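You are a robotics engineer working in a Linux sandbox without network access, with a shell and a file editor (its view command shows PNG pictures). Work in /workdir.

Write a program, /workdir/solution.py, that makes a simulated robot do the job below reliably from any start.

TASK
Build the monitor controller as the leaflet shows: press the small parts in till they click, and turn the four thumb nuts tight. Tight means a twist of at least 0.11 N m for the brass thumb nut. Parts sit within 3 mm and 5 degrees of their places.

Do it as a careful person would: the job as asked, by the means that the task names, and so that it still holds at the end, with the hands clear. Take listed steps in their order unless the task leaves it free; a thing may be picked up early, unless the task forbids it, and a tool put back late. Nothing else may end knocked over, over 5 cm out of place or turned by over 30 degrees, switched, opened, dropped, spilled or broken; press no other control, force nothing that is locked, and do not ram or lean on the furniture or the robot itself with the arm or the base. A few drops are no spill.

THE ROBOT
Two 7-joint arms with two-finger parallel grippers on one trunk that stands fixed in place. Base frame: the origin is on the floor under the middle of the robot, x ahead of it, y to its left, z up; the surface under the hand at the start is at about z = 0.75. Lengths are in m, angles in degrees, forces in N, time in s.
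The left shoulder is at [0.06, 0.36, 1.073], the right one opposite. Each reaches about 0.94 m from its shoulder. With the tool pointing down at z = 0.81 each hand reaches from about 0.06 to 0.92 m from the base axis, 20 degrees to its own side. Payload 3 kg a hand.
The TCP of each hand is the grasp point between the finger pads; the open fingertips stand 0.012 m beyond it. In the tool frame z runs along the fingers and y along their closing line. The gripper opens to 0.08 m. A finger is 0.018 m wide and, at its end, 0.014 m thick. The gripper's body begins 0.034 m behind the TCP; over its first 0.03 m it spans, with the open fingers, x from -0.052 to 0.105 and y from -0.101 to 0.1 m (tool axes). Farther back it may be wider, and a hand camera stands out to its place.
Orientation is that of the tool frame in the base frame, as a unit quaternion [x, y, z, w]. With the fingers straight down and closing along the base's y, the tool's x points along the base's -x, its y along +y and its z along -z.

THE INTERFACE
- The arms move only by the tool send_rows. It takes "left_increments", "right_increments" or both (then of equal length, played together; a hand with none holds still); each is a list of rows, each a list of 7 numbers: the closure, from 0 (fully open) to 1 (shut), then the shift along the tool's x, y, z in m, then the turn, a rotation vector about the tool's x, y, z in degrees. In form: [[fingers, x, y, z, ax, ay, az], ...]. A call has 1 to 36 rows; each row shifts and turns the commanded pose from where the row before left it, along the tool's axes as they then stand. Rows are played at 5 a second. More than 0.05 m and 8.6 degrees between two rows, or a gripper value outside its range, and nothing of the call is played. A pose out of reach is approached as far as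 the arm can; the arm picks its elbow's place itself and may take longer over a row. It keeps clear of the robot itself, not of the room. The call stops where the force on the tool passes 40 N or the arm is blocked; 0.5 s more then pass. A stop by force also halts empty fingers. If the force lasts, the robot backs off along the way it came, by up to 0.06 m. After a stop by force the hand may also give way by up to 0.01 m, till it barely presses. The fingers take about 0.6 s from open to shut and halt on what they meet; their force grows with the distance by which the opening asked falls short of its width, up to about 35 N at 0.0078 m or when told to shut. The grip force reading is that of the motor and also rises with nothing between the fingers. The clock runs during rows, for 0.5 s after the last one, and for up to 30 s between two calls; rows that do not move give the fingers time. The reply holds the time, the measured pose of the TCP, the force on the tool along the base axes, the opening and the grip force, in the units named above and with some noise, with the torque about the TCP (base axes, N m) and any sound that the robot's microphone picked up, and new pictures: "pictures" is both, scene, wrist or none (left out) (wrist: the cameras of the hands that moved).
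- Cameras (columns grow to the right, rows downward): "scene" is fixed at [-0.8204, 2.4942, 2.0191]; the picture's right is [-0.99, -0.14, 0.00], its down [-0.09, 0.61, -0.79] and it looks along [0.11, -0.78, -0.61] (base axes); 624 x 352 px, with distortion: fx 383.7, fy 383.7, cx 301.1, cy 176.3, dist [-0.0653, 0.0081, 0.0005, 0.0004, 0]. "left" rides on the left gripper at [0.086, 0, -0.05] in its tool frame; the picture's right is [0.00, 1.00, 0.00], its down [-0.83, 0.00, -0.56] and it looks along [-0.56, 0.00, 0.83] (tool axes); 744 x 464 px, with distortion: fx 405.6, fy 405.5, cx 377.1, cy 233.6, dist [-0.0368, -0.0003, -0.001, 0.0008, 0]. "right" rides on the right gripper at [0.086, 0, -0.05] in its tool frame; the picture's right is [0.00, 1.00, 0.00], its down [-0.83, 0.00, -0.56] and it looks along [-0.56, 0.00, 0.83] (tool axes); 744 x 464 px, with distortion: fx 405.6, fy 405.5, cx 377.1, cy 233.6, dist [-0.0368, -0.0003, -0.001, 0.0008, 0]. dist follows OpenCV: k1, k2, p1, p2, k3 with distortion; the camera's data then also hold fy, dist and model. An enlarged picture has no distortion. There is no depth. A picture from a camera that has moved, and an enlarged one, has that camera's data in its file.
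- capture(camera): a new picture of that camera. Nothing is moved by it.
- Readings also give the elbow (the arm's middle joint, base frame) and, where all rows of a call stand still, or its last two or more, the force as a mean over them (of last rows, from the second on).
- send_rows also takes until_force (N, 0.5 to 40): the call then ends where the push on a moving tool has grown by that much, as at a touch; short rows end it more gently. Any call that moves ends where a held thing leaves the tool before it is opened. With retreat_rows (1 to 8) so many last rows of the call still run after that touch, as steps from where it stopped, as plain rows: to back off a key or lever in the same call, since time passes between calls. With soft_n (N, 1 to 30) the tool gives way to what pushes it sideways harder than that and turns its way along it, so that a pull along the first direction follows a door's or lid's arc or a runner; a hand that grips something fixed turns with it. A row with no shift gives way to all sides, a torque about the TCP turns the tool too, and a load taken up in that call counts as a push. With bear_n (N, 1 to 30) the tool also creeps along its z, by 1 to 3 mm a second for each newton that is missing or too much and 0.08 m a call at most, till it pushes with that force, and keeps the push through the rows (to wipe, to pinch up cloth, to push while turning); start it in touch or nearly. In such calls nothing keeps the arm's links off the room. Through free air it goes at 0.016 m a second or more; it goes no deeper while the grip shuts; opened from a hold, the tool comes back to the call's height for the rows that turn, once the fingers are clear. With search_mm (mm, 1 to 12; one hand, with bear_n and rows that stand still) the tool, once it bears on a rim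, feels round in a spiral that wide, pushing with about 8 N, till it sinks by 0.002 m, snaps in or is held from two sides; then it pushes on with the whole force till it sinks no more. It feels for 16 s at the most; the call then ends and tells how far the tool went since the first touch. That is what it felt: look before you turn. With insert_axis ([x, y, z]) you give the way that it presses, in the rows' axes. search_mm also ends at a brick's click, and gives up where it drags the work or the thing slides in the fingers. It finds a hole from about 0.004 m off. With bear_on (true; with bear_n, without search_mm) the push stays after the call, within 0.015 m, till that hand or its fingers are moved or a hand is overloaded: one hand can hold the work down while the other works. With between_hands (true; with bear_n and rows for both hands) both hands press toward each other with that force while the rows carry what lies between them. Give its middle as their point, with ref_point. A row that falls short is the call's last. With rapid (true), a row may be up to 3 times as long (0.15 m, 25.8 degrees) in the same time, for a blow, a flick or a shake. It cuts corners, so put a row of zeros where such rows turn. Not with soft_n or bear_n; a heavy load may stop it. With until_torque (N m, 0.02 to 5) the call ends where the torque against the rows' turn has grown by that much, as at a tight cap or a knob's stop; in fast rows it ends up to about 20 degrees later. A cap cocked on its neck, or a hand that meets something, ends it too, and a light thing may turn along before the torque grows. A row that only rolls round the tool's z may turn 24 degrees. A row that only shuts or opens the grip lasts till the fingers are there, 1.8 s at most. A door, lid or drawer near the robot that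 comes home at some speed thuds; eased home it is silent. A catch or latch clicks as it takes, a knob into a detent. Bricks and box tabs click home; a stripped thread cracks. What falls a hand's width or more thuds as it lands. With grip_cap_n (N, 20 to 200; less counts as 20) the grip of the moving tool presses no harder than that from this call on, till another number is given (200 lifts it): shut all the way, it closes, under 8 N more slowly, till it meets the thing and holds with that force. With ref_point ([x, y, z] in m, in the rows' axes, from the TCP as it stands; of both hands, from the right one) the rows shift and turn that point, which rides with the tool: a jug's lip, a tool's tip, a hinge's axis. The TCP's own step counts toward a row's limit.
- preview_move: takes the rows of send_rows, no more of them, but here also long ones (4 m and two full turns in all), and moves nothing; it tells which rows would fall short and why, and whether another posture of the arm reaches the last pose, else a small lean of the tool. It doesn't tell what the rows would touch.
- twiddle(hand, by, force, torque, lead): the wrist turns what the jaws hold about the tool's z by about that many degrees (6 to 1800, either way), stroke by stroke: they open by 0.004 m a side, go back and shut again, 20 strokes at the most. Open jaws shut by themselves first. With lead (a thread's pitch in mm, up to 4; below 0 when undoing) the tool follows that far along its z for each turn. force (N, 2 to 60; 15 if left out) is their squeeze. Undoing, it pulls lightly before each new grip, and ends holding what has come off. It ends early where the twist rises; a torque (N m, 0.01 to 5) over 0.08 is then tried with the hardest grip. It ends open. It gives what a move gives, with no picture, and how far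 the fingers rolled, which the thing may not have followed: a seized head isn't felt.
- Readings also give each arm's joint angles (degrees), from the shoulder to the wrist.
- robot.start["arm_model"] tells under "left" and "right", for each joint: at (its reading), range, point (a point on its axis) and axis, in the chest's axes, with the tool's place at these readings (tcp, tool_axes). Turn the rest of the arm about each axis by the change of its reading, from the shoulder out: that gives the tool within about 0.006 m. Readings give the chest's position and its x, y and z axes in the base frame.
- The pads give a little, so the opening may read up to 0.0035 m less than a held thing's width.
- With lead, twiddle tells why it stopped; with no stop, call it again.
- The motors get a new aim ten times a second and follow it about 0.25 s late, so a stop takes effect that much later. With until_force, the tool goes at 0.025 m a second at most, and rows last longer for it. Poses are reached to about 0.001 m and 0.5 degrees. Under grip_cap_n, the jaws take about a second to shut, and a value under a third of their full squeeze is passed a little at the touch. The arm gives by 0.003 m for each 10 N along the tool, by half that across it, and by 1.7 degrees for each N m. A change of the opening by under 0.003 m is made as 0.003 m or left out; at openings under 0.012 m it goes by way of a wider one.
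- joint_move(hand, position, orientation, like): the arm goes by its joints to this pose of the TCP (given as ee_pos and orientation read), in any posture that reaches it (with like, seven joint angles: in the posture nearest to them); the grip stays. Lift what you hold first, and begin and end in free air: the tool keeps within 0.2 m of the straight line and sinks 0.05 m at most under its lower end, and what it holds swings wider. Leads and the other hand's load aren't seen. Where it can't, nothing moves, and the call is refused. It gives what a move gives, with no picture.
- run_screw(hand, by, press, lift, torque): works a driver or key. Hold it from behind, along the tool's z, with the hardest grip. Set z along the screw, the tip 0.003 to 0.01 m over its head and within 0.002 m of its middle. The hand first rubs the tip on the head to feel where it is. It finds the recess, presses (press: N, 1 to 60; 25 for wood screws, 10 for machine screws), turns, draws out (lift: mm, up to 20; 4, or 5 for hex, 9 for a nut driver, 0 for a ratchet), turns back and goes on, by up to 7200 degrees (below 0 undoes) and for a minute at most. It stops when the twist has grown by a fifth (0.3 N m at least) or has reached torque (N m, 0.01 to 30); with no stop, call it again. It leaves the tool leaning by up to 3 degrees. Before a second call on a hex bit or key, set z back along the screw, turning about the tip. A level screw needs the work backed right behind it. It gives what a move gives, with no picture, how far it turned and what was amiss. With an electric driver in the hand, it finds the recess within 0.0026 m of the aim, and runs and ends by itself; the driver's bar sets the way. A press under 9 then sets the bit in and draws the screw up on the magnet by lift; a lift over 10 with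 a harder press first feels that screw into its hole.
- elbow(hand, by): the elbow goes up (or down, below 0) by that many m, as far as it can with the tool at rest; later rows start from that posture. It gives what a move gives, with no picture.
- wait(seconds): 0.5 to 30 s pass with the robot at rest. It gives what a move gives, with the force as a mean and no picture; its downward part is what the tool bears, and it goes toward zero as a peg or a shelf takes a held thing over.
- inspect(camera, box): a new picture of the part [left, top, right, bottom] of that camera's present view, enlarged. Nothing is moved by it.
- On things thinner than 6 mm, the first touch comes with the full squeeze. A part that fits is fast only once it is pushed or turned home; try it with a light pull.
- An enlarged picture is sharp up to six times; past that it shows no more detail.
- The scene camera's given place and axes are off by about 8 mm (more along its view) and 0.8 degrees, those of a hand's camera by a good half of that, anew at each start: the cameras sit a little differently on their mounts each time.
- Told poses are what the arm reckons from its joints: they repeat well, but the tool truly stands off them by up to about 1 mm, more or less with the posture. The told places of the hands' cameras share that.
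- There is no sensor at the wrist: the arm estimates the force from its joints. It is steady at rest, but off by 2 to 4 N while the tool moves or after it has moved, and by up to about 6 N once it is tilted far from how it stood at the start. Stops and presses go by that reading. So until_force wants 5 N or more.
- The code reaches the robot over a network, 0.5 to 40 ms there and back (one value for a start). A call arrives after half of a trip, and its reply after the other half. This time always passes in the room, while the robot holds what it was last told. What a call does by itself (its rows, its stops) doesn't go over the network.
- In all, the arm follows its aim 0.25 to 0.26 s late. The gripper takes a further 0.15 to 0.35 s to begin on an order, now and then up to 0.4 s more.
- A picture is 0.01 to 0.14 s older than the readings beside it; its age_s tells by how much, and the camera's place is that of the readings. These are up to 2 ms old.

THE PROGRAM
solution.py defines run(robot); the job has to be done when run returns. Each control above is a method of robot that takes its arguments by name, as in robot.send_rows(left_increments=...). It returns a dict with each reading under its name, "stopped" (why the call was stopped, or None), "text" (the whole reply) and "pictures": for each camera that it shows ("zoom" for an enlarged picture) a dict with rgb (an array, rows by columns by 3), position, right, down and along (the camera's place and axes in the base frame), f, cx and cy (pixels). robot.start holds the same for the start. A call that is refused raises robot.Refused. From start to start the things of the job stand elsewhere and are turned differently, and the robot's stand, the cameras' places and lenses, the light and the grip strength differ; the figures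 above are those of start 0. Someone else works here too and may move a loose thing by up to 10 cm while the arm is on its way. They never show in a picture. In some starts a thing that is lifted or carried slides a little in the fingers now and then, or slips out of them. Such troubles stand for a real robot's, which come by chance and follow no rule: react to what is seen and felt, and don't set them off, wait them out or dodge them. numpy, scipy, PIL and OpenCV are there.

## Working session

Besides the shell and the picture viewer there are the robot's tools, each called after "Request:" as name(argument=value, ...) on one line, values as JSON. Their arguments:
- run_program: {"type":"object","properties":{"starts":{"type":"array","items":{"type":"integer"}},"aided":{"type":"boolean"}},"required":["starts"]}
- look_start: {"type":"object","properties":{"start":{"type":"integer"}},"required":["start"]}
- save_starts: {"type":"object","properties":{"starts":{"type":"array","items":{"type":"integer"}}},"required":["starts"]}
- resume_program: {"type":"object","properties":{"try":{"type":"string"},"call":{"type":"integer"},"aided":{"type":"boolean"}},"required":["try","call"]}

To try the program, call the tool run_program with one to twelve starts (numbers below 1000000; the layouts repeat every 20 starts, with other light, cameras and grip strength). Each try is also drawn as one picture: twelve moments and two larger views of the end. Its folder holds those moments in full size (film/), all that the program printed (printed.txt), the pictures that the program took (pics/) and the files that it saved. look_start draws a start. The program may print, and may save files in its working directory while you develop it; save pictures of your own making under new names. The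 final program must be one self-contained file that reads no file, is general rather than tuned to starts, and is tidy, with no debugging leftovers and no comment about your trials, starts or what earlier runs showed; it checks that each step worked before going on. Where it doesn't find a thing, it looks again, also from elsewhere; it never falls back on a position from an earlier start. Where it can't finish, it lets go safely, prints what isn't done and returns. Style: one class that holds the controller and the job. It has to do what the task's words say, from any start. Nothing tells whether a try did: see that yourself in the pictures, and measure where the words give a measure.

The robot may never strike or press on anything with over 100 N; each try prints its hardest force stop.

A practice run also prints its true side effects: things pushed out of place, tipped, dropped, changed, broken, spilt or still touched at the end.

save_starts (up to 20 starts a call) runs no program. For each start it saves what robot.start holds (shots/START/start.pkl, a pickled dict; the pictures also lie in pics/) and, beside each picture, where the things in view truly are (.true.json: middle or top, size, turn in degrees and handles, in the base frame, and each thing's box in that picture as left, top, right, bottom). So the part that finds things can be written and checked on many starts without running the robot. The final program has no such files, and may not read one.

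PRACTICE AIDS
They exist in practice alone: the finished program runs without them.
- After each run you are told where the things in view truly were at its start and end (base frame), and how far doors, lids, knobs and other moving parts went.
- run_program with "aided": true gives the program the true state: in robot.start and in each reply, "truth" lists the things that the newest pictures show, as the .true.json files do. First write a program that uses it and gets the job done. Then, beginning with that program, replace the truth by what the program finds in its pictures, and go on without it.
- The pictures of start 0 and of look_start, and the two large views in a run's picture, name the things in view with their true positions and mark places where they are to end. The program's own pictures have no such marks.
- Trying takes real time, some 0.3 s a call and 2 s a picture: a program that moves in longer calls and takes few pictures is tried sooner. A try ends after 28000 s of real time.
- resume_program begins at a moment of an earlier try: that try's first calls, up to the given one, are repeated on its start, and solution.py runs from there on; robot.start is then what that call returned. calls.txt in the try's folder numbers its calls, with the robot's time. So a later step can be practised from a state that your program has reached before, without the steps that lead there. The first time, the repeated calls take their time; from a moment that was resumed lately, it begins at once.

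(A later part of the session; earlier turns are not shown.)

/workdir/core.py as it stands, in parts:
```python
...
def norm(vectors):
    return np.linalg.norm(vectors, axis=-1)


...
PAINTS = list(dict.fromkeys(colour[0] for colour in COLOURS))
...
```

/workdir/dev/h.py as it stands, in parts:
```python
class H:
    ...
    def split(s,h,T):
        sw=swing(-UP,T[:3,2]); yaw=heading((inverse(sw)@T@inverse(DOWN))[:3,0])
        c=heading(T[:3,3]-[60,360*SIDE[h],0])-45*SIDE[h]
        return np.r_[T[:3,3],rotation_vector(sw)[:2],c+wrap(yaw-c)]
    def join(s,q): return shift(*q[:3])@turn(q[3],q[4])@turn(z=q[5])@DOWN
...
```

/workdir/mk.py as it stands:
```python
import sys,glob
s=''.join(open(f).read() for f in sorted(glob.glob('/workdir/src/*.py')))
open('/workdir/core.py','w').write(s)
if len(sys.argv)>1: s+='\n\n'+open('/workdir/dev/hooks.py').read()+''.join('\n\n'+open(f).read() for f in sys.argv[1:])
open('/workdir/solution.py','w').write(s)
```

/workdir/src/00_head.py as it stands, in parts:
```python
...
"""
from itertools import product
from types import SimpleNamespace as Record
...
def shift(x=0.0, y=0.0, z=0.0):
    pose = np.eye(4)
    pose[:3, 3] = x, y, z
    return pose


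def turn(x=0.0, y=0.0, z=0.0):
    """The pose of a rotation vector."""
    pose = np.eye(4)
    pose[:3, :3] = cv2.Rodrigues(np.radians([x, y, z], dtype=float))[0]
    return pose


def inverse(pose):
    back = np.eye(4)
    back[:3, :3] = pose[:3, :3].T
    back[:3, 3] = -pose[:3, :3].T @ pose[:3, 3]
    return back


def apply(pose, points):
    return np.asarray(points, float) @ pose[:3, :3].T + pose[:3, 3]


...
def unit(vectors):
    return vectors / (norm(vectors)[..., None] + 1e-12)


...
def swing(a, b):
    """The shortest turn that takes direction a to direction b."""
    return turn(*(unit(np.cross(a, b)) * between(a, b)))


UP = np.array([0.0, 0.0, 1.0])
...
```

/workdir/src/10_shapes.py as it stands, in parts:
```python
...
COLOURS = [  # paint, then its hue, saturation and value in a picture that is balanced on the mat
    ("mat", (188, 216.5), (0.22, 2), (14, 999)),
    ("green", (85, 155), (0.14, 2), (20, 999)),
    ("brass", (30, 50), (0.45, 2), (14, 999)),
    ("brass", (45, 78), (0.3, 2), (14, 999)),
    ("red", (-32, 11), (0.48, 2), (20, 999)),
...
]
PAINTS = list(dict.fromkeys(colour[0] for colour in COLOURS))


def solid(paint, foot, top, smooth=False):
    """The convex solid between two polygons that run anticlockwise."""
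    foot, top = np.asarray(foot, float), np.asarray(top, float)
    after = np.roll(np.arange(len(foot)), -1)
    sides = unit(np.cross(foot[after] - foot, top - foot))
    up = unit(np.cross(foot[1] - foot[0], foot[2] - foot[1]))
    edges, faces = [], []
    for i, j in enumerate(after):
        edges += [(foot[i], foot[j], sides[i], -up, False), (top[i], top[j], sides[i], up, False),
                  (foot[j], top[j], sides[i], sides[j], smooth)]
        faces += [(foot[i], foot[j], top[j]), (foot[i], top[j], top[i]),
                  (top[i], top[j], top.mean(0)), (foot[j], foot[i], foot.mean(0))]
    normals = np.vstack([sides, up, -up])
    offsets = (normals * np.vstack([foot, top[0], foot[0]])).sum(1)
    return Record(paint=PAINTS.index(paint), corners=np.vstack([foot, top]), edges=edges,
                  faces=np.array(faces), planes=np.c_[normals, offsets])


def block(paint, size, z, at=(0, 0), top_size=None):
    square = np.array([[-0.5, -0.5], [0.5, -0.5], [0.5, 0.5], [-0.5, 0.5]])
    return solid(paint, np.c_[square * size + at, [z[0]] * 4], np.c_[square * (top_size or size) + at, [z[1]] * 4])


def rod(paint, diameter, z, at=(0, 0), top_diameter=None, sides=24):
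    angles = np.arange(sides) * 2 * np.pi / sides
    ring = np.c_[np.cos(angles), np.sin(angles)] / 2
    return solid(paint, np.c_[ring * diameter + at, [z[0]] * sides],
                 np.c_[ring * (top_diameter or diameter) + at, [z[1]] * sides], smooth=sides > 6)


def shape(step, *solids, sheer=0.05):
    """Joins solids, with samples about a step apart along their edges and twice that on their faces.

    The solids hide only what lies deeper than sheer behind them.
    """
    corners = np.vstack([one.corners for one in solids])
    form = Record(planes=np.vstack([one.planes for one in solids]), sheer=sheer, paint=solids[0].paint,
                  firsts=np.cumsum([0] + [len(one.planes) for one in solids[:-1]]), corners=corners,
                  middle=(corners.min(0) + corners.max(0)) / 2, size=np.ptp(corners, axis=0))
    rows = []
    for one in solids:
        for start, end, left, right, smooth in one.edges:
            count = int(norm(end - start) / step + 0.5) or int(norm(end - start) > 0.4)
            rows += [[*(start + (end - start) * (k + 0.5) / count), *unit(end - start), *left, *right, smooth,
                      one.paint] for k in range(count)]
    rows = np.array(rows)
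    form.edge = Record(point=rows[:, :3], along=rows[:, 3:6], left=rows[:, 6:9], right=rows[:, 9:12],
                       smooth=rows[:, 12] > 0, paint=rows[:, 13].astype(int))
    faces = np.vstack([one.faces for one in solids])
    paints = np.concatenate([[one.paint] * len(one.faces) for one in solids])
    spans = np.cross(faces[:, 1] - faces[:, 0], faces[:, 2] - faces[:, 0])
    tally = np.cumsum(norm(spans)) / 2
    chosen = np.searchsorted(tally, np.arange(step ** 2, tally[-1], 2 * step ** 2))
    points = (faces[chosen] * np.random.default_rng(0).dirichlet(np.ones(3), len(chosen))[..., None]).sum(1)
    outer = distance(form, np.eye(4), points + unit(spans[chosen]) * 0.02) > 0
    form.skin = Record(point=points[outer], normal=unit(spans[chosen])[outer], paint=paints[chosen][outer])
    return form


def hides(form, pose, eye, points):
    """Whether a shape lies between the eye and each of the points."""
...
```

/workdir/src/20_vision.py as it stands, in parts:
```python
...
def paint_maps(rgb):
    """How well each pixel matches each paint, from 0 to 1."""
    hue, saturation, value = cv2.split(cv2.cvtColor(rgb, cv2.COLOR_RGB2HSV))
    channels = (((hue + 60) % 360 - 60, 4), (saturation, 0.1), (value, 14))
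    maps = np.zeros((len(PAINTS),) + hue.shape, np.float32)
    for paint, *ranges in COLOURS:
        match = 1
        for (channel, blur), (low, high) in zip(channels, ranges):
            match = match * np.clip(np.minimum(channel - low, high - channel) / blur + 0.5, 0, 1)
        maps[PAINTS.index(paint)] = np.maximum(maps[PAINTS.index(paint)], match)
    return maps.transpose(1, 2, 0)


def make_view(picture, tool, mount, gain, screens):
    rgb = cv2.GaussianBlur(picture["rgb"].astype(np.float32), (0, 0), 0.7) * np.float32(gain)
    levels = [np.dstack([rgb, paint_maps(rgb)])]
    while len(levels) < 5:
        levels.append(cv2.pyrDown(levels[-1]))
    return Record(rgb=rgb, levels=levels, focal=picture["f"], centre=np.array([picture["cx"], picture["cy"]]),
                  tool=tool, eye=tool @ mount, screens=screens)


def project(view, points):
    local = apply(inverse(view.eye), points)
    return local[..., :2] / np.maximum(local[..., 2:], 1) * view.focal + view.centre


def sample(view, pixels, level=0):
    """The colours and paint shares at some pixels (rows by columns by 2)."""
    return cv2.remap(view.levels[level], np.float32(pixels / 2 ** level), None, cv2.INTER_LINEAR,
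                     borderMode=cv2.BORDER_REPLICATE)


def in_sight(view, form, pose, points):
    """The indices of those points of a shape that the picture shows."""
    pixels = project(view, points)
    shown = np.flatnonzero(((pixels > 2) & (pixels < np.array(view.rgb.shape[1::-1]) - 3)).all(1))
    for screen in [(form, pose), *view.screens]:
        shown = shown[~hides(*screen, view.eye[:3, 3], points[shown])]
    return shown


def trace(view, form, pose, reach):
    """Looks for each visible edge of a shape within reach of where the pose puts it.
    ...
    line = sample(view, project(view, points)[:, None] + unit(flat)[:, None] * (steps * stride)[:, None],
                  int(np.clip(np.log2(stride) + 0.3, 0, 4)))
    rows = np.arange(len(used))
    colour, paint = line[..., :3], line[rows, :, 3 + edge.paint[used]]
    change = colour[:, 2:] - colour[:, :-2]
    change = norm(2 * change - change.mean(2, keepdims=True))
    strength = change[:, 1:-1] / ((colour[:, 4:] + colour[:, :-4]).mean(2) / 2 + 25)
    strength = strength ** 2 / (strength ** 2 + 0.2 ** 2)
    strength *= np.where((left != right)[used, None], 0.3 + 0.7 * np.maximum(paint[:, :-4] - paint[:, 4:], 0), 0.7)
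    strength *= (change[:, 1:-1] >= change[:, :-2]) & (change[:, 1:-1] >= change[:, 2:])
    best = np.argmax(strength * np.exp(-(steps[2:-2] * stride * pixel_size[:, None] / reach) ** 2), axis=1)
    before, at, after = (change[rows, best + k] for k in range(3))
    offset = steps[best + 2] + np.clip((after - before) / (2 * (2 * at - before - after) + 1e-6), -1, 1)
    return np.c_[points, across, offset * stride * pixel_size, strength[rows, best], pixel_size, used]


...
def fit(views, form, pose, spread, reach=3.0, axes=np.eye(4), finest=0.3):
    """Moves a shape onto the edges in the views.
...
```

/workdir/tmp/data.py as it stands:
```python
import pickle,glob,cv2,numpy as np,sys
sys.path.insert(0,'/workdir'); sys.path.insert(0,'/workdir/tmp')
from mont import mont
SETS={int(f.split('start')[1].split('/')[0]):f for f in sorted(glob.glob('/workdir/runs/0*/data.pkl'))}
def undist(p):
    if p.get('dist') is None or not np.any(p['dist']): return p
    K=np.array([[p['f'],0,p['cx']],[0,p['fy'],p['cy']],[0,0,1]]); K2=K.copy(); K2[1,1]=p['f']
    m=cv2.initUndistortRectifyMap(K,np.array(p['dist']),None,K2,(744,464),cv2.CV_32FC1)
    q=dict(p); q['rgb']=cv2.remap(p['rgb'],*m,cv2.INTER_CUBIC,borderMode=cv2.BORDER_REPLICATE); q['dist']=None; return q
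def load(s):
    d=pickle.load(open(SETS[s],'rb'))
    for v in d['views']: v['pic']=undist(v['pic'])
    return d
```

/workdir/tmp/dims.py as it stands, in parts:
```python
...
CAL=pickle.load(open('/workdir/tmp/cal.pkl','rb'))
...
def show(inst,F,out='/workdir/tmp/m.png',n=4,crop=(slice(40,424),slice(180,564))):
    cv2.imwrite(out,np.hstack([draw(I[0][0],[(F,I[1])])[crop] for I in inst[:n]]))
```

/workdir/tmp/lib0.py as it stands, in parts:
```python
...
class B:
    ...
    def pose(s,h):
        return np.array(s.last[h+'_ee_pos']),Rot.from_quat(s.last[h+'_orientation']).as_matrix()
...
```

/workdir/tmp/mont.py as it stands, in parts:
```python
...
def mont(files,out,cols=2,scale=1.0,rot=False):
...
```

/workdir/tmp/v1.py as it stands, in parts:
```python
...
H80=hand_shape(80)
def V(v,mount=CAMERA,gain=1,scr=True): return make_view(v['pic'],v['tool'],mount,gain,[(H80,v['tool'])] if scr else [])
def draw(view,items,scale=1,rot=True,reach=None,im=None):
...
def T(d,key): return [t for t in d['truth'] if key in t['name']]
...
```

View /workdir/tmp/m.png

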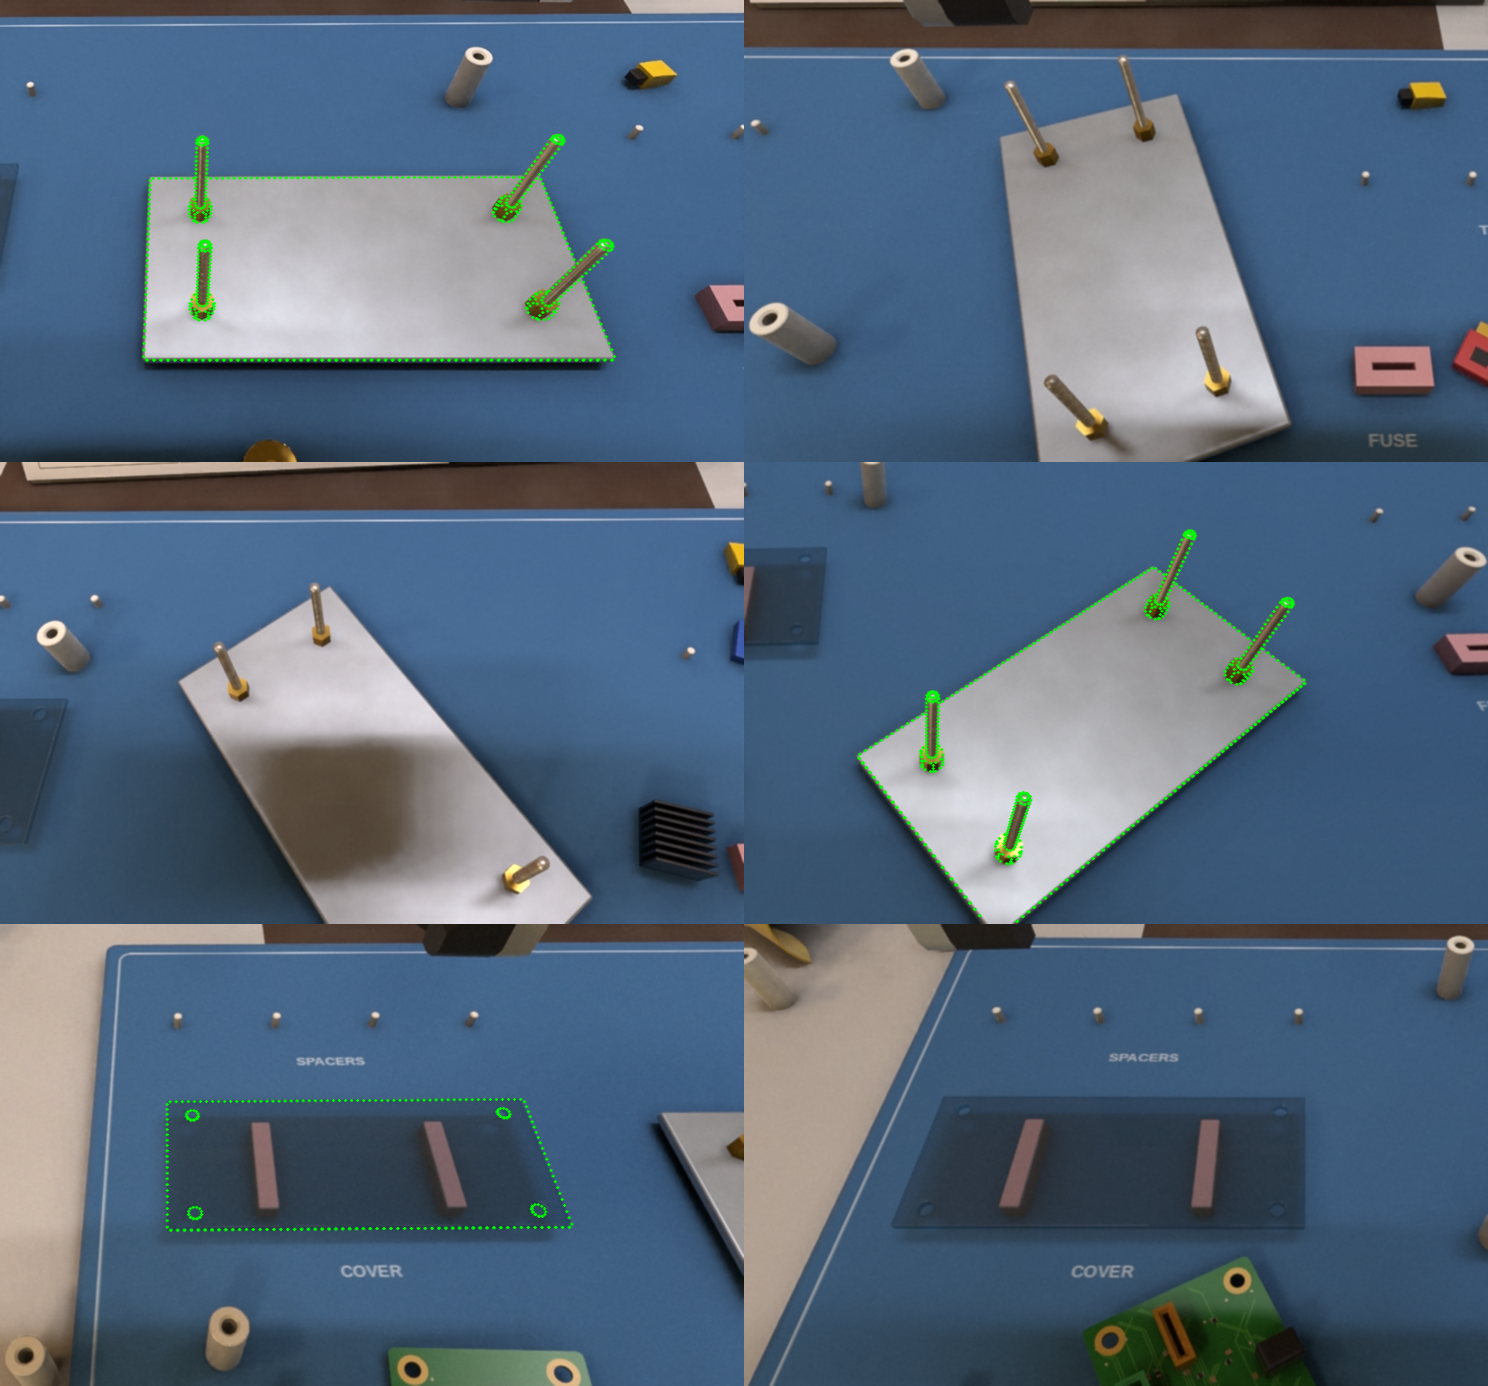

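```bash
cd /workdir
python3 - <<'E'
import pickle,numpy as np
A=pickle.load(open('tmp/allT.pkl','rb'))
for s in range(20):
    g=lambda k:[t for t in A[s] if k in t['name']]
    cov=np.array(g('cover')[0]['centre'])*1000; kit=cov-[18,215,0]
    print(s,kit[:2],[(np.round(np.array(t['centre'])*1000-kit)[:2].tolist(),t['yaw'],t['size']) for t in g('leaflet')],[(np.round(np.array(t['centre'])*1000-kit)[:2].tolist()) for t in g('cloth')],[(np.round(np.array(t['centre'])*1000-kit)[:2].tolist(),t['yaw']) for t in g('kit')],g('cover')[0]['yaw'])
print({t['name'] for s in A for t in A[s]})
E
```

```text
0 [552. -10.] [([286.0, 5.0], -90.0, [0.42, 0.193, 0.265])] [[252.0, 432.0]] [([-1.0, 0.0], -90.0)] -90.0
1 [648.  45.] [] [] [] -90.0
2 [648.  -5.] [([292.0, 4.0], -87.0, [0.42, 0.193, 0.265])] [] [([0.0, 0.0], -90.0)] -90.0
3 [639.  92.] [] [] [([4.0, 0.0], -89.0)] -89.0
4 [698. -55.] [] [] [] -90.0
5 [598.  45.] [] [] [([0.0, 0.0], -90.0)] -90.0
6 [598.  95.] [] [] [([0.0, 0.0], -90.0)] -90.0
7 [598.  45.] [] [] [([0.0, 0.0], -90.0)] -90.0
8 [498.  -5.] [([287.0, -14.0], -87.0, [0.42, 0.193, 0.265])] [[256.0, 427.0]] [([0.0, 0.0], -90.0)] -90.0
9 [698.  -5.] [] [] [] -90.0
10 [698.  95.] [] [] [] -90.0
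11 [598.  95.] [] [] [([0.0, 0.0], -90.0)] -90.0
12 [648.  95.] [] [] [] -90.0
13 [648.  45.] [] [] [] -90.0
14 [548.  45.] [([292.0, -19.0], -90.0, [0.42, 0.193, 0.265])] [] [([0.0, 0.0], -90.0)] -90.0
15 [648.  45.] [] [] [([0.0, 0.0], -90.0)] -90.0
16 [698.  95.] [] [] [] -90.0
17 [643.  38.] [] [] [] -89.0
18 [603.  88.] [([285.0, 7.0], -90.0, [0.42, 0.193, 0.265])] [] [([-4.0, 0.0], -91.0)] -91.0
19 [648.  -5.] [] [] [([0.0, 0.0], -90.0)] -90.0
{'blue kit board', 'orange fuse', 'green controller board', 'yellow cloth', 'steel controller base', 'red firmware module', 'yellow voltage jumper', 'blue audio module', 'black heat sink', 'brass thumb nut', 'leaflet', 'clear cover', 'white spacer'}
```

```bash
cd /workdir && python3 - <<'E'
import sys; sys.path.insert(0,'tmp')
from v1 import *
ims=[]
for s in (21,36,38):
    d=load(s)
    for t in T(d,'nut'):
        if t['tilt']>20:
            c=np.array(t['centre'])*1000; print(s,t)
            for v in d['views']:
                if v['tag']==t['name'] and norm(v['target']-c)<9: ims.append(cv2.rotate(v['pic']['rgb'][60:404,200:544,::-1],cv2.ROTATE_180))
mont(ims[:4],'tmp/m.png',4)
E
```

```text
21 {'name': 'brass thumb nut', 'centre': [0.478, -0.02, 0.758], 'size': [0.018, 0.018, 0.012], 'yaw': 91.0, 'tilt': 90, 'foot_top_z': [0.747, 0.77]}
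36 {'name': 'brass thumb nut', 'centre': [0.868, -0.009, 0.758], 'size': [0.018, 0.018, 0.012], 'yaw': 88.0, 'tilt': 90, 'foot_top_z': [0.747, 0.77]}
38 {'name': 'brass thumb nut', 'centre': [0.428, 0.093, 0.758], 'size': [0.018, 0.018, 0.012], 'yaw': 90.0, 'tilt': 90, 'foot_top_z': [0.747, 0.77]}
```

View /workdir/tmp/m.png

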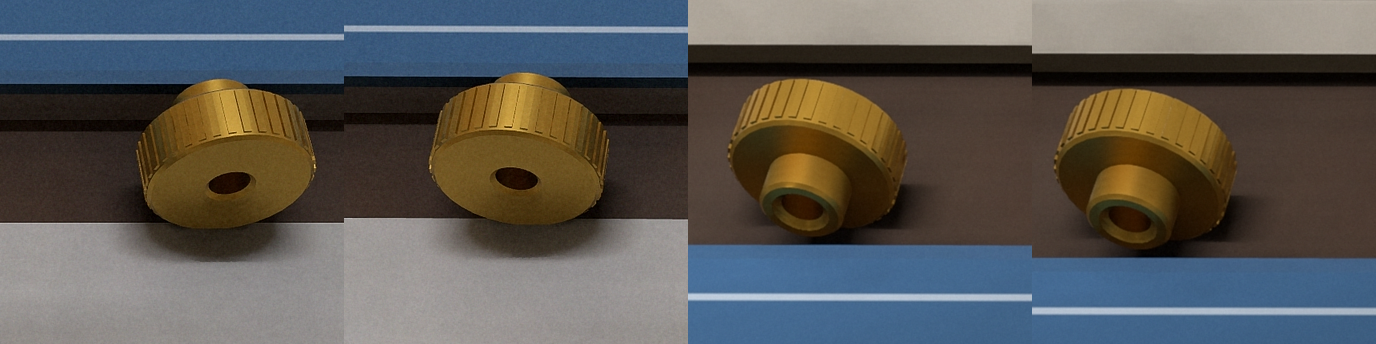

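```bash
cd /workdir && cat > src/15_parts.py <<'E'
# The kit. A part's z points up as it is built in; a small part's origin is the middle of its underside.

STUDS = list(product((-63, 63), (-22, 22)))
STUD_TOP = 55.0
BOARD_TOP = 16.6
EITHER_WAY = [np.eye(4), turn(z=180)]
ANY_WAY = [turn(z=angle) for angle in range(0, 360, 15)]


def module_shape(paint, width):
    return shape(1, block(paint, (width - 0.2, 5.2), (5.7, 21.6)), block("brass", (width - 4.9, 2.4), (0, 5.7)),
                 block("black", (0.61 * width - 3, 0.2), (11.6, 17.8), (0, -3)))


def bore(diameter, z, at=(0, 0), paint="dark"):
    return rod(paint, diameter, (z, z + 0.03), at, sides=12)


FORMS = {
    "base": shape(
        3, block("white", (168.6, 83), (7.3, 7.8)), block("black", (130, 44), (0, 7.3)),
        *[rod("brass", 9, (7.8, 15), at, sides=6) for at in STUDS],
        *[rod("white", 4, (15, STUD_TOP - 1), at, sides=10) for at in STUDS]),
    "board": shape(
        2.5, block("green", (140, 58), (-1.6, 0)), block("white", (26.5, 26.5), (0, 5), (-12, 3)),
        block("black", (21.5, 21.5), (5, 5.03), (-12, 3), smooth=True),
        block("black", (15.9, 7.2), (0, 7), (-46, 4)), block("white", (21, 7.4), (0, 7), (20, 3)),
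        block("orange", (19.4, 6.6), (0, 7), (54, 4)), block("green", (10.9, 8.9), (0, 7), (42.5, 20.5)),
        block("blue", (30.7, 10.7), (0, 12.4), (-26, -23.5)), block("white", (14.2, 10.5), (0, 6), (6, -23.5)),
        block("black", (8.6, 12.6), (0, 10.8), (34, -22.5)),
        *[bore(9.6, 0, at, "brass") for at in STUDS], *[bore(5.1, 0.03, at) for at in STUDS]),
    "heat sink": shape(1.5, block("black", (21.8, 21.8), (0, 2.7)),
                       *[block("black", (1.08, 21.8), (2.7, 16.7), ((k - 3.5) * 2.96, 0)) for k in range(8)]),
    "red module": module_shape("red", 16),
    "blue module": module_shape("blue", 21),
    "fuse": shape(1, block("orange", (18.9, 4.3), (6.3, 16.7)), block("orange", (19.4, 5.7), (16.7, 18.7)),
                  *[block("white", (5.3, 0.3), (0, 6.3), (x, 0)) for x in (-4.6, 4.6)]),
    "jumper": shape(1, block("yellow", (10, 8.4), (5.7, 21.8), top_size=(11, 6.2)),
                    block("black", (6.9, 4.8), (0, 5.7))),
    "spacer": shape(2, rod("white", 12.1, (0.3, 27.7)), bore(5, 27.3), bore(5, 0.7), sheer=0.8),
    "cover": shape(2.5, block("dark", (146, 58), (0, 3), smooth=True),
                   *[bore(5.3, 1.5, at, "mat") for at in STUDS], sheer=2),
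    "nut": shape(2, rod("brass", 18.5, (5.5, 11.3)), rod("brass", 9, (0.2, 5.5)), bore(4.6, 11.3), bore(4.4, 0.5),
                 sheer=0.8),
}
COUNTS = {name: 4 if name in ("spacer", "nut") else 1 for name in FORMS}
TWINS = {
    "base": EITHER_WAY, "board": [np.eye(4)], "heat sink": EITHER_WAY, "red module": [np.eye(4)],
    "blue module": [np.eye(4)], "fuse": EITHER_WAY, "jumper": EITHER_WAY, "nut": ANY_WAY,
    "spacer": ANY_WAY + [way @ shift(z=28) @ turn(x=180) for way in ANY_WAY],
    "cover": EITHER_WAY + [way @ shift(z=3) @ turn(x=180) for way in EITHER_WAY],
}
MAT_FORM = shape(10, block("mat", (320, 640), (-7, 0)))
LEAFLET_FORM = shape(10, block("white", (3, 420), (0, 297), smooth=True))


E
python3 - <<'E'
s=open('/workdir/src/10_shapes.py').read()
s=s.replace('''PAINTS = list(dict.fromkeys(colour[0] for colour in COLOURS))''','''PAINTS = [*dict.fromkeys(colour[0] for colour in COLOURS), "dark"]''')
s=s.replace('''def solid(paint, foot, top, smooth=False):
    """The convex solid between two polygons that run anticlockwise."""''','''def solid(paint, foot, top, rounded=False, smooth=False):
    """The convex solid between two polygons that run anticlockwise.

    The upright edges of a rounded solid, and all edges of a smooth one, show only in its outline.
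    """''')
s=s.replace('''sides[i], -up, False), (top[i], top[j], sides[i], up, False),
                  (foot[j], top[j], sides[i], sides[j], smooth)]''','''sides[i], -up, smooth), (top[i], top[j], sides[i], up, smooth),
                  (foot[j], top[j], sides[i], sides[j], smooth or rounded)]''')
s=s.replace('''def block(paint, size, z, at=(0, 0), top_size=None):''','''def block(paint, size, z, at=(0, 0), top_size=None, smooth=False):''')
s=s.replace('''np.c_[square * (top_size or size) + at, [z[1]] * 4])''','''np.c_[square * (top_size or size) + at, [z[1]] * 4],
                 smooth=smooth)''')
a=s.index('def rod('); b=s.index('def shape(')
s=s[:a]+'''def rod(paint, diameter, z, at=(0, 0), sides=24):
    angles = np.arange(sides) * 2 * np.pi / sides
    ring = np.c_[np.cos(angles), np.sin(angles)] * diameter / 2 + at
    return solid(paint, np.c_[ring, [z[0]] * sides], np.c_[ring, [z[1]] * sides], rounded=sides > 6)


'''+s[b:]
open('/workdir/src/10_shapes.py','w').write(s)
s=open('/workdir/src/20_vision.py').read()
s=s.replace('''    """How well each pixel matches each paint, from 0 to 1."""''','''    """How well each pixel matches each paint, from 0 to 1; darkness has no bounds."""''')
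s=s.replace('''    return maps.transpose(1, 2, 0)''','''    maps[-1] = np.log(110 / (value + 12)) / 0.35 + 0.5
    return maps.transpose(1, 2, 0)''')
a=s.index('def make_view('); b=s.index('def project(')
s=s[:a]+'''def make_view(picture, tool, mount, gain, hand_form):
    """Its levels hold the colours, the paint shares and, last, where the hand isn't in the way."""
    rgb = cv2.GaussianBlur(picture["rgb"].astype(np.float32), (0, 0), 0.7) * np.float32(gain)
    centre = np.array([picture["cx"], picture["cy"]])
    pixels = np.dstack(np.meshgrid(np.arange(4, rgb.shape[1], 8), np.arange(4, rgb.shape[0], 8)))
    rays = np.dstack([(pixels - centre) / picture["f"], np.ones(pixels.shape[:2])])
    hidden = hides(hand_form, np.eye(4), mount[:3, 3], apply(mount, 300 * rays.reshape(-1, 3)))
    free = cv2.resize(cv2.erode(np.float32(~hidden).reshape(pixels.shape[:2]), None), rgb.shape[1::-1])
    free[:8] = free[-8:] = free[:, :8] = free[:, -8:] = 0
    levels = [np.dstack([rgb, paint_maps(rgb), free])]
    while len(levels) < 5:
        levels.append(cv2.pyrDown(levels[-1]))
    return Record(rgb=rgb, levels=levels, focal=picture["f"], centre=centre, tool=tool, eye=tool @ mount,
                  hand=(hand_form, tool), screens=[])


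'''+s[b:]
s=s.replace("for screen in [(form, pose), *view.screens]:","for screen in [(form, pose), view.hand, *view.screens]:")
s=s.replace("0.3 + 0.7 * np.maximum(paint[:, :-4] - paint[:, 4:], 0)","0.3 + 0.7 * np.clip(paint[:, :-4] - paint[:, 4:], 0, 1)")
open('/workdir/src/20_vision.py','w').write(s)
E
cat > src/25_search.py <<'E'
def agreement(views, form, pose):
    """How well a shape explains the views: the shares of its edges and of its paints that they show."""
    edges, paints = [], []
    for view in views:
        size = norm(apply(pose, form.middle) - view.eye[:3, 3]) / view.focal
        found = trace(view, form, pose, max(0.4, 2 * size))
        edges += list(found[:, 7] / (1 + (found[:, 6] / (0.25 + size / 2)) ** 2))
        points = apply(pose, form.skin.point)
        slant = (unit(view.eye[:3, 3] - points) * (form.skin.normal @ pose[:3, :3].T)).sum(1)
        used = np.flatnonzero(slant > 0.25)
        used = used[in_sight(view, form, pose, points[used])]
        if len(used):
            shares = sample(view, project(view, points[used])[:, None])[np.arange(len(used)), 0, 3 + form.skin.paint[used]]
            paints += list(np.clip(shares, 0, 1))
    return np.sum(edges) / (len(edges) + 8), np.sum(paints) / (len(paints) + 3)


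def glance(views, form, poses, reach):
    """A quick, rough score for many poses of a shape."""
    edge, skin = form.edge, form.skin
    on_edge = np.random.default_rng(0).permutation(len(edge.point))[:260]
    on_skin = np.random.default_rng(0).permutation(len(skin.point))[:120]
    out = unit(edge.left + edge.right)[on_edge] * reach
    points = np.vstack([edge.point[on_edge] - out, edge.point[on_edge] + out, skin.point[on_skin]])
    channels = 3 + np.r_[edge.paint[on_edge], edge.paint[on_edge], skin.paint[on_skin]]
    normals = np.vstack([edge.left[on_edge], edge.right[on_edge], skin.normal[on_skin]])
    offsets = (normals * np.vstack([edge.point[on_edge], edge.point[on_edge], skin.point[on_skin]])).sum(1)
    sums = np.zeros((4, len(poses)))
    for view in views:
        local = np.float32(inverse(view.eye) @ poses)
        level = int(np.clip(np.log2(reach * view.focal / np.median(norm(local[:, :3, 3]))) - 0.3, 0, 4))
        image = view.levels[level]
        x, y, z = (local[:, :3, :3] @ np.float32(points.T) + local[:, :3, 3:]).transpose(1, 0, 2)
        column, row = (np.clip((across / np.maximum(z, 1) * view.focal + middle) / 2 ** level + 0.5, 0, count - 1)
                       .astype(int) for across, middle, count in zip((x, y), view.centre, image.shape[1::-1]))
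        inside, outside, paint = np.split(image[row, column, channels], [len(out), 2 * len(out)], axis=1)
        facing = -(local[:, :3, :3] * local[:, :3, 3:]).sum(1) @ normals.T > offsets
        left, right, front = np.split(facing, [len(out), 2 * len(out)], axis=1)
        free = np.split(image[row, column, -1], [len(out), 2 * len(out)], axis=1)
        rim, front = (left != right) * free[0] * free[1], front * free[2]
        sums += [(rim * np.clip(inside - outside, -1, 1)).sum(1), rim.sum(1),
                 (front * np.clip(paint, 0, 1)).sum(1), front.sum(1)]
    return sums[0] / (sums[1] + 10) + 0.4 * sums[2] / (sums[3] + 10)


def distinct(poses, twins, angle, count):
    """The first of these poses that differ by more than an angle, twins aside."""
    chosen, rest = [], np.asarray(poses)
    while len(rest) and len(chosen) < count:
        chosen.append(rest[0])
        traces = np.einsum("nij,tij->nt", rest[:, :3, :3], (rest[0] @ np.array(twins))[:, :3, :3])
        rest = rest[traces.max(1) < 1 + 2 * np.cos(np.radians(angle))]
    return np.array(chosen)


@cache
def attitudes(name):
    """Ways that a part may lie, the level ones first; the large parts lie about level."""
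    ups = sorted(product((0, 1, -1), repeat=3), key=np.count_nonzero)[1:] if FORMS[name].size[0] < 50 else [UP]
    ways = [turn(z=yaw) @ (turn(x=180) if up[2] < 0 and not any(up[:2]) else swing(up, UP))
            for up in ups for yaw in range(0, 360, 15 if len(ups) > 1 else 6)]
    return distinct(ways, TWINS[name], 5, len(ways))


def search(views, name, point, doubt):
    """The best pose and score of a part whose upper side is within doubt of a point."""
    form, rng = FORMS[name], np.random.default_rng(0)
    poses = attitudes(name).copy()
    upward = np.maximum(poses[:, 2, :3] @ form.skin.normal.T, 0) * (form.skin.paint == form.paint) + 1e-6
    anchors = upward @ form.skin.point / upward.sum(1, keepdims=True)
    poses[:, :3, 3] = point - np.einsum("nij,nj->ni", poses[:, :3, :3], anchors)
    scores = glance(views, form, poses, doubt)
    poses = distinct(poses[np.argsort(-scores)], TWINS[name], 12, 24)
    radius = norm(form.size) / 2
    for spread in doubt * np.array([1, 0.7, 0.5, 0.35, 0.25]):
        steps = rng.normal(size=(len(poses), 400 // len(poses), 6)) * spread * 0.7
        steps[:, 0] = 0
        trials = np.tile(poses[:, None], (1, steps.shape[1], 1, 1))
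        trials[..., :3, :3] = Rotation.from_rotvec(steps[..., 3:].reshape(-1, 3) / radius).as_matrix().reshape(
            *steps.shape[:2], 3, 3) @ trials[..., :3, :3]
        trials[..., :3, 3] += steps[..., :3] + (poses[:, None, :3, :3] - trials[..., :3, :3]) @ form.middle
        scores = glance(views, form, trials.reshape(-1, 4, 4), max(spread, 1.2)).reshape(steps.shape[:2])
        order = np.argsort(-scores.max(1))[:max(10, int(0.8 * len(poses)))]
        poses = trials[order, scores.argmax(1)[order]]
    found = [fit(views, form, pose, [6, 6, 6, 20, 20, 20], max(doubt / 2, 2)) for pose in distinct(poses, TWINS[name], 25, 4)]
    return max(((pose, agreement(views, form, pose)) for pose in found), key=lambda one: one[1][0] + 0.3 * one[1][1])


def sweep(views, grid, height):
    """The mean of the views on a level grid of points, with how many of them see each point."""
    points = np.dstack([grid, np.full(grid.shape[:2], height)])
    total = 0
    for view in views:
        shown = sample(view, project(view, points), 1)
        total = total + np.dstack([shown[..., :-1] * shown[..., -1:], shown[..., -1]])
    return total[..., 3:-1] / np.maximum(total[..., -1:], 1e-3), total[..., -1]


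def sightings(views, names, low, high, cell=2.0):
    """For each kind of part, the points within a box where its paint stands out, the clearest first."""
    grid = np.dstack(np.meshgrid(*(np.arange(a, b, cell) for a, b in zip(low[:2], high[:2]))))
    heights = np.arange(low[2], high[2], 3.5)
    maps = {name: [] for name in names}
    for height in heights:
        paints, seen = sweep(views, grid, height)
        trust = np.clip(seen / 2, 0, 1)

        def blur(paint, width):
            return (cv2.GaussianBlur(paints[..., paint] * trust, (0, 0), width / cell)
                    / (cv2.GaussianBlur(trust, (0, 0), width / cell) + 1e-3))

        for name in names:
            paint, width = FORMS[name].paint, np.sqrt(np.prod(np.sort(FORMS[name].size)[1:])) / 4
            contrast = blur(paint, width) - blur(paint, 2.5 * width)
            if name == "spacer":
                contrast = np.maximum(contrast, 0.5 * (blur(-1, 1) - blur(-1, 3)) * blur(paint, 4) ** 2)
            maps[name].append(contrast * trust)
    found = {}
    for name, stack in maps.items():
        stack = np.array(stack)
        best = stack.max(0)
        rows, columns = np.nonzero((best >= cv2.dilate(best, np.ones((7, 7)))) & (best > 0.08))
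        order = np.argsort(-best[rows, columns])
        found[name] = np.c_[grid[rows, columns], heights[stack.argmax(0)[rows, columns]], best[rows, columns]][order]
    return found


E
sed -i 's/^from itertools import product/from functools import cache\nfrom itertools import product/' src/00_head.py
python3 mk.py
python3 - <<'E'
s=open('/workdir/tmp/v1.py').read()
s=s.replace("make_view(v['pic'],v['tool'],mount,gain,[(H80,v['tool'])] if scr else [])","make_view(v['pic'],v['tool'],mount,gain,H80)")
open('/workdir/tmp/v1.py','w').write(s)
E
cat > tmp/s1.py <<'E'
from dims import *
import time
KEY={'base':'base','board':'green con','heat sink':'sink','red module':'red f','blue module':'blue a','fuse':'fuse','jumper':'jumper','spacer':'spacer','cover':'cover','nut':'nut'}
def survey(s):
    d=load(s); return d,[V(v,CAL[s,v['hand']][0],CAL[s,v['hand']][2]) for v in d['views'] if v['tag']=='survey'],CAL[s,'left'][1]
if __name__=='__main__':
  for s in SETS:
    d,vs,kit=survey(s); t0=time.time()
    S=sightings(vs,list(FORMS),np.r_[kit[:2,3]+[-215,-420],756],np.r_[kit[:2,3]+[190,480],794])
    out=[]
    for n in FORMS:
        r=[]
        for t in T(d,KEY[n]):
            c=np.array(t['centre'])*1000
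            e=norm(S[n][:,:2]-c[:2]); k=np.flatnonzero(e<(8 if FORMS[n].size[0]<50 else 30))
            r.append(f"#{k[0]}:{S[n][k[0],3]:.2f}/{e[k[0]]:.0f}/{S[n][k[0],2]-c[2]:.0f}" if len(k) else 'MISS')
        out.append(n[:4]+' '+' '.join(r))
    print(s,round(time.time()-t0,1),' | '.join(out))
E
cd tmp && python3 s1.py
```

```text
20 1.3 base #0:0.49/6/-28 | boar MISS | heat #0:0.51/1/4 | red  #0:0.49/3/-0 | blue #1:0.41/6/3 | fuse #14:0.35/4/-0 | jump #0:0.54/3/2 | spac #3:0.45/1/6 #2:0.47/2/2 #0:0.70/1/13 #1:0.48/1/2 | cove MISS | nut #0:0.55/0/4 #3:0.53/2/4 #1:0.54/0/4 #4:0.40/1/0
21 1.3 base #0:0.48/15/-18 | boar MISS | heat #0:0.50/2/-3 | red  #0:0.41/2/-0 | blue #1:0.47/3/3 | fuse #2:0.35/4/3 | jump #0:0.54/2/2 | spac #22:0.30/0/13 #20:0.32/3/16 #7:0.43/1/-4 #0:0.46/0/6 | cove MISS | nut #0:0.55/0/4 #1:0.54/0/0 #3:0.53/1/2 #6:0.31/2/0
22 1.3 base #0:0.49/8/-24 | boar MISS | heat #0:0.54/3/0 | red  #0:0.48/4/-0 | blue #1:0.46/4/-0 | fuse #0:0.35/3/3 | jump #0:0.54/6/-2 | spac #0:0.64/0/13 #4:0.45/2/6 #1:0.47/2/-1 #3:0.46/1/2 | cove MISS | nut #2:0.54/1/0 #0:0.55/2/0 #4:0.43/3/0 #1:0.54/2/0
23 1.2 base #0:0.48/19/-28 | boar MISS | heat #1:0.50/3/4 | red  #0:0.45/4/-0 | blue #1:0.45/4/-0 | fuse #0:0.52/1/0 | jump #0:0.54/6/-2 | spac #1:0.46/2/13 #19:0.36/3/16 #0:0.46/1/6 #2:0.45/1/10 | cove MISS | nut #1:0.55/2/4 #0:0.56/1/4 #3:0.55/1/4 #2:0.55/1/0
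24 1.2 base #0:0.49/4/-28 | boar MISS | heat #0:0.49/3/4 | red  #0:0.50/3/-0 | blue #0:0.45/6/-0 | fuse #0:0.44/3/-0 | jump #0:0.54/3/2 | spac #27:0.29/1/13 #23:0.30/2/13 #26:0.29/1/-4 #4:0.45/1/6 | cove MISS | nut #0:0.56/0/4 #1:0.56/0/4 #4:0.47/1/4 #2:0.55/0/4
26 1.3 base #0:0.49/11/-28 | boar MISS | heat #0:0.52/1/4 | red  #0:0.50/5/-0 | blue #1:0.45/4/-0 | fuse #0:0.50/4/-0 | jump #0:0.51/3/1 | spac #8:0.43/1/13 #0:0.52/1/13 #11:0.41/1/-8 #3:0.46/1/10 | cove MISS | nut #0:0.56/1/4 #3:0.55/1/4 #1:0.56/1/4 #2:0.56/1/4
28 1.3 base #0:0.44/12/-30 | boar MISS | heat #0:0.49/2/-3 | red  #0:0.42/3/-0 | blue #1:0.42/5/-0 | fuse #0:0.36/2/-4 | jump #0:0.55/3/2 | spac #0:0.57/1/13 #11:0.39/1/13 #2:0.46/1/2 #4:0.45/1/-1 | cove #5:0.55/23/-0 | nut #0:0.55/1/4 #3:0.55/1/4 #2:0.55/1/4 #1:0.55/2/0
30 1.2 base #0:0.48/21/-24 | boar MISS | heat #0:0.51/2/4 | red  #0:0.36/1/-4 | blue #0:0.46/4/-0 | fuse #0:0.46/3/-0 | jump #0:0.54/4/-2 | spac #1:0.47/1/-1 #0:0.50/0/13 #21:0.33/2/0 #8:0.44/2/6 | cove MISS | nut #4:0.54/1/4 #2:0.55/1/0 #0:0.55/2/0 #1:0.55/1/0
36 1.2 base #0:0.47/23/-24 | boar MISS | heat #1:0.48/5/-4 | red  #0:0.42/2/-0 | blue #2:0.25/7/10 | fuse #1:0.37/6/-4 | jump #1:0.52/4/2 | spac #1:0.48/1/6 #7:0.45/1/13 #5:0.46/1/10 #2:0.47/1/10 | cove MISS | nut #3:0.54/1/5 #1:0.56/2/4 #0:0.57/2/0 #2:0.56/1/4
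38 1.2 base #0:0.49/5/-28 | boar MISS | heat #0:0.51/4/4 | red  #0:0.52/3/-0 | blue #1:0.45/3/-0 | fuse #0:0.53/3/-0 | jump #0:0.55/4/2 | spac #20:0.34/2/-12 #15:0.40/2/13 #0:0.46/1/10 #1:0.46/1/10 | cove MISS | nut #4:0.53/1/-2 #0:0.56/1/4 #1:0.55/0/4 #2:0.55/1/4
```

```bash
cd /workdir/tmp && cat > s2.py <<'E'
from s1 import *
ims=[]
for s in (24,38):
    d,vs,kit=survey(s)
    grid=np.dstack(np.meshgrid(np.arange(-230,230,2.)+kit[0,3],np.arange(-420,500,2.)+kit[1,3]))
    p,seen=sweep(vs,grid,763)
    row=[p[...,PAINTS.index(k)] for k in ('green','dark','mat','white','black','orange')]
    ims.append(np.hstack([np.clip(r*255,0,255) for r in row]+[seen*30]))
    print(sightings(vs,['board'],np.r_[kit[:2,3]+[-215,-420],756],np.r_[kit[:2,3]+[190,480],794]),T(d,KEY['board']))
cv2.imwrite('m.png',np.vstack(ims).astype(np.uint8))
E
python3 s2.py
```

```text
{'board': array([[5.77614003e+02, 1.17308600e+00, 7.66500000e+02, 3.34351867e-01],
       [5.49614003e+02, 8.11730860e+01, 7.56000000e+02, 2.91108787e-01]])} [{'name': 'green controller board', 'centre': [0.564, 0.036, 0.764], 'size': [0.14, 0.058, 0.014], 'yaw': -68.0, 'tilt': 0, 'foot_top_z': [0.757, 0.771]}]
{'board': array([[4.65827870e+02, 2.81892418e+02, 7.56000000e+02, 3.39101434e-01],
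       [5.37827870e+02, 3.19892418e+02, 7.66500000e+02, 3.01272750e-01]])} [{'name': 'green controller board', 'centre': [0.495, 0.299, 0.772], 'size': [0.14, 0.058, 0.014], 'yaw': -150.0, 'tilt': 8, 'foot_top_z': [0.754, 0.789]}]
```

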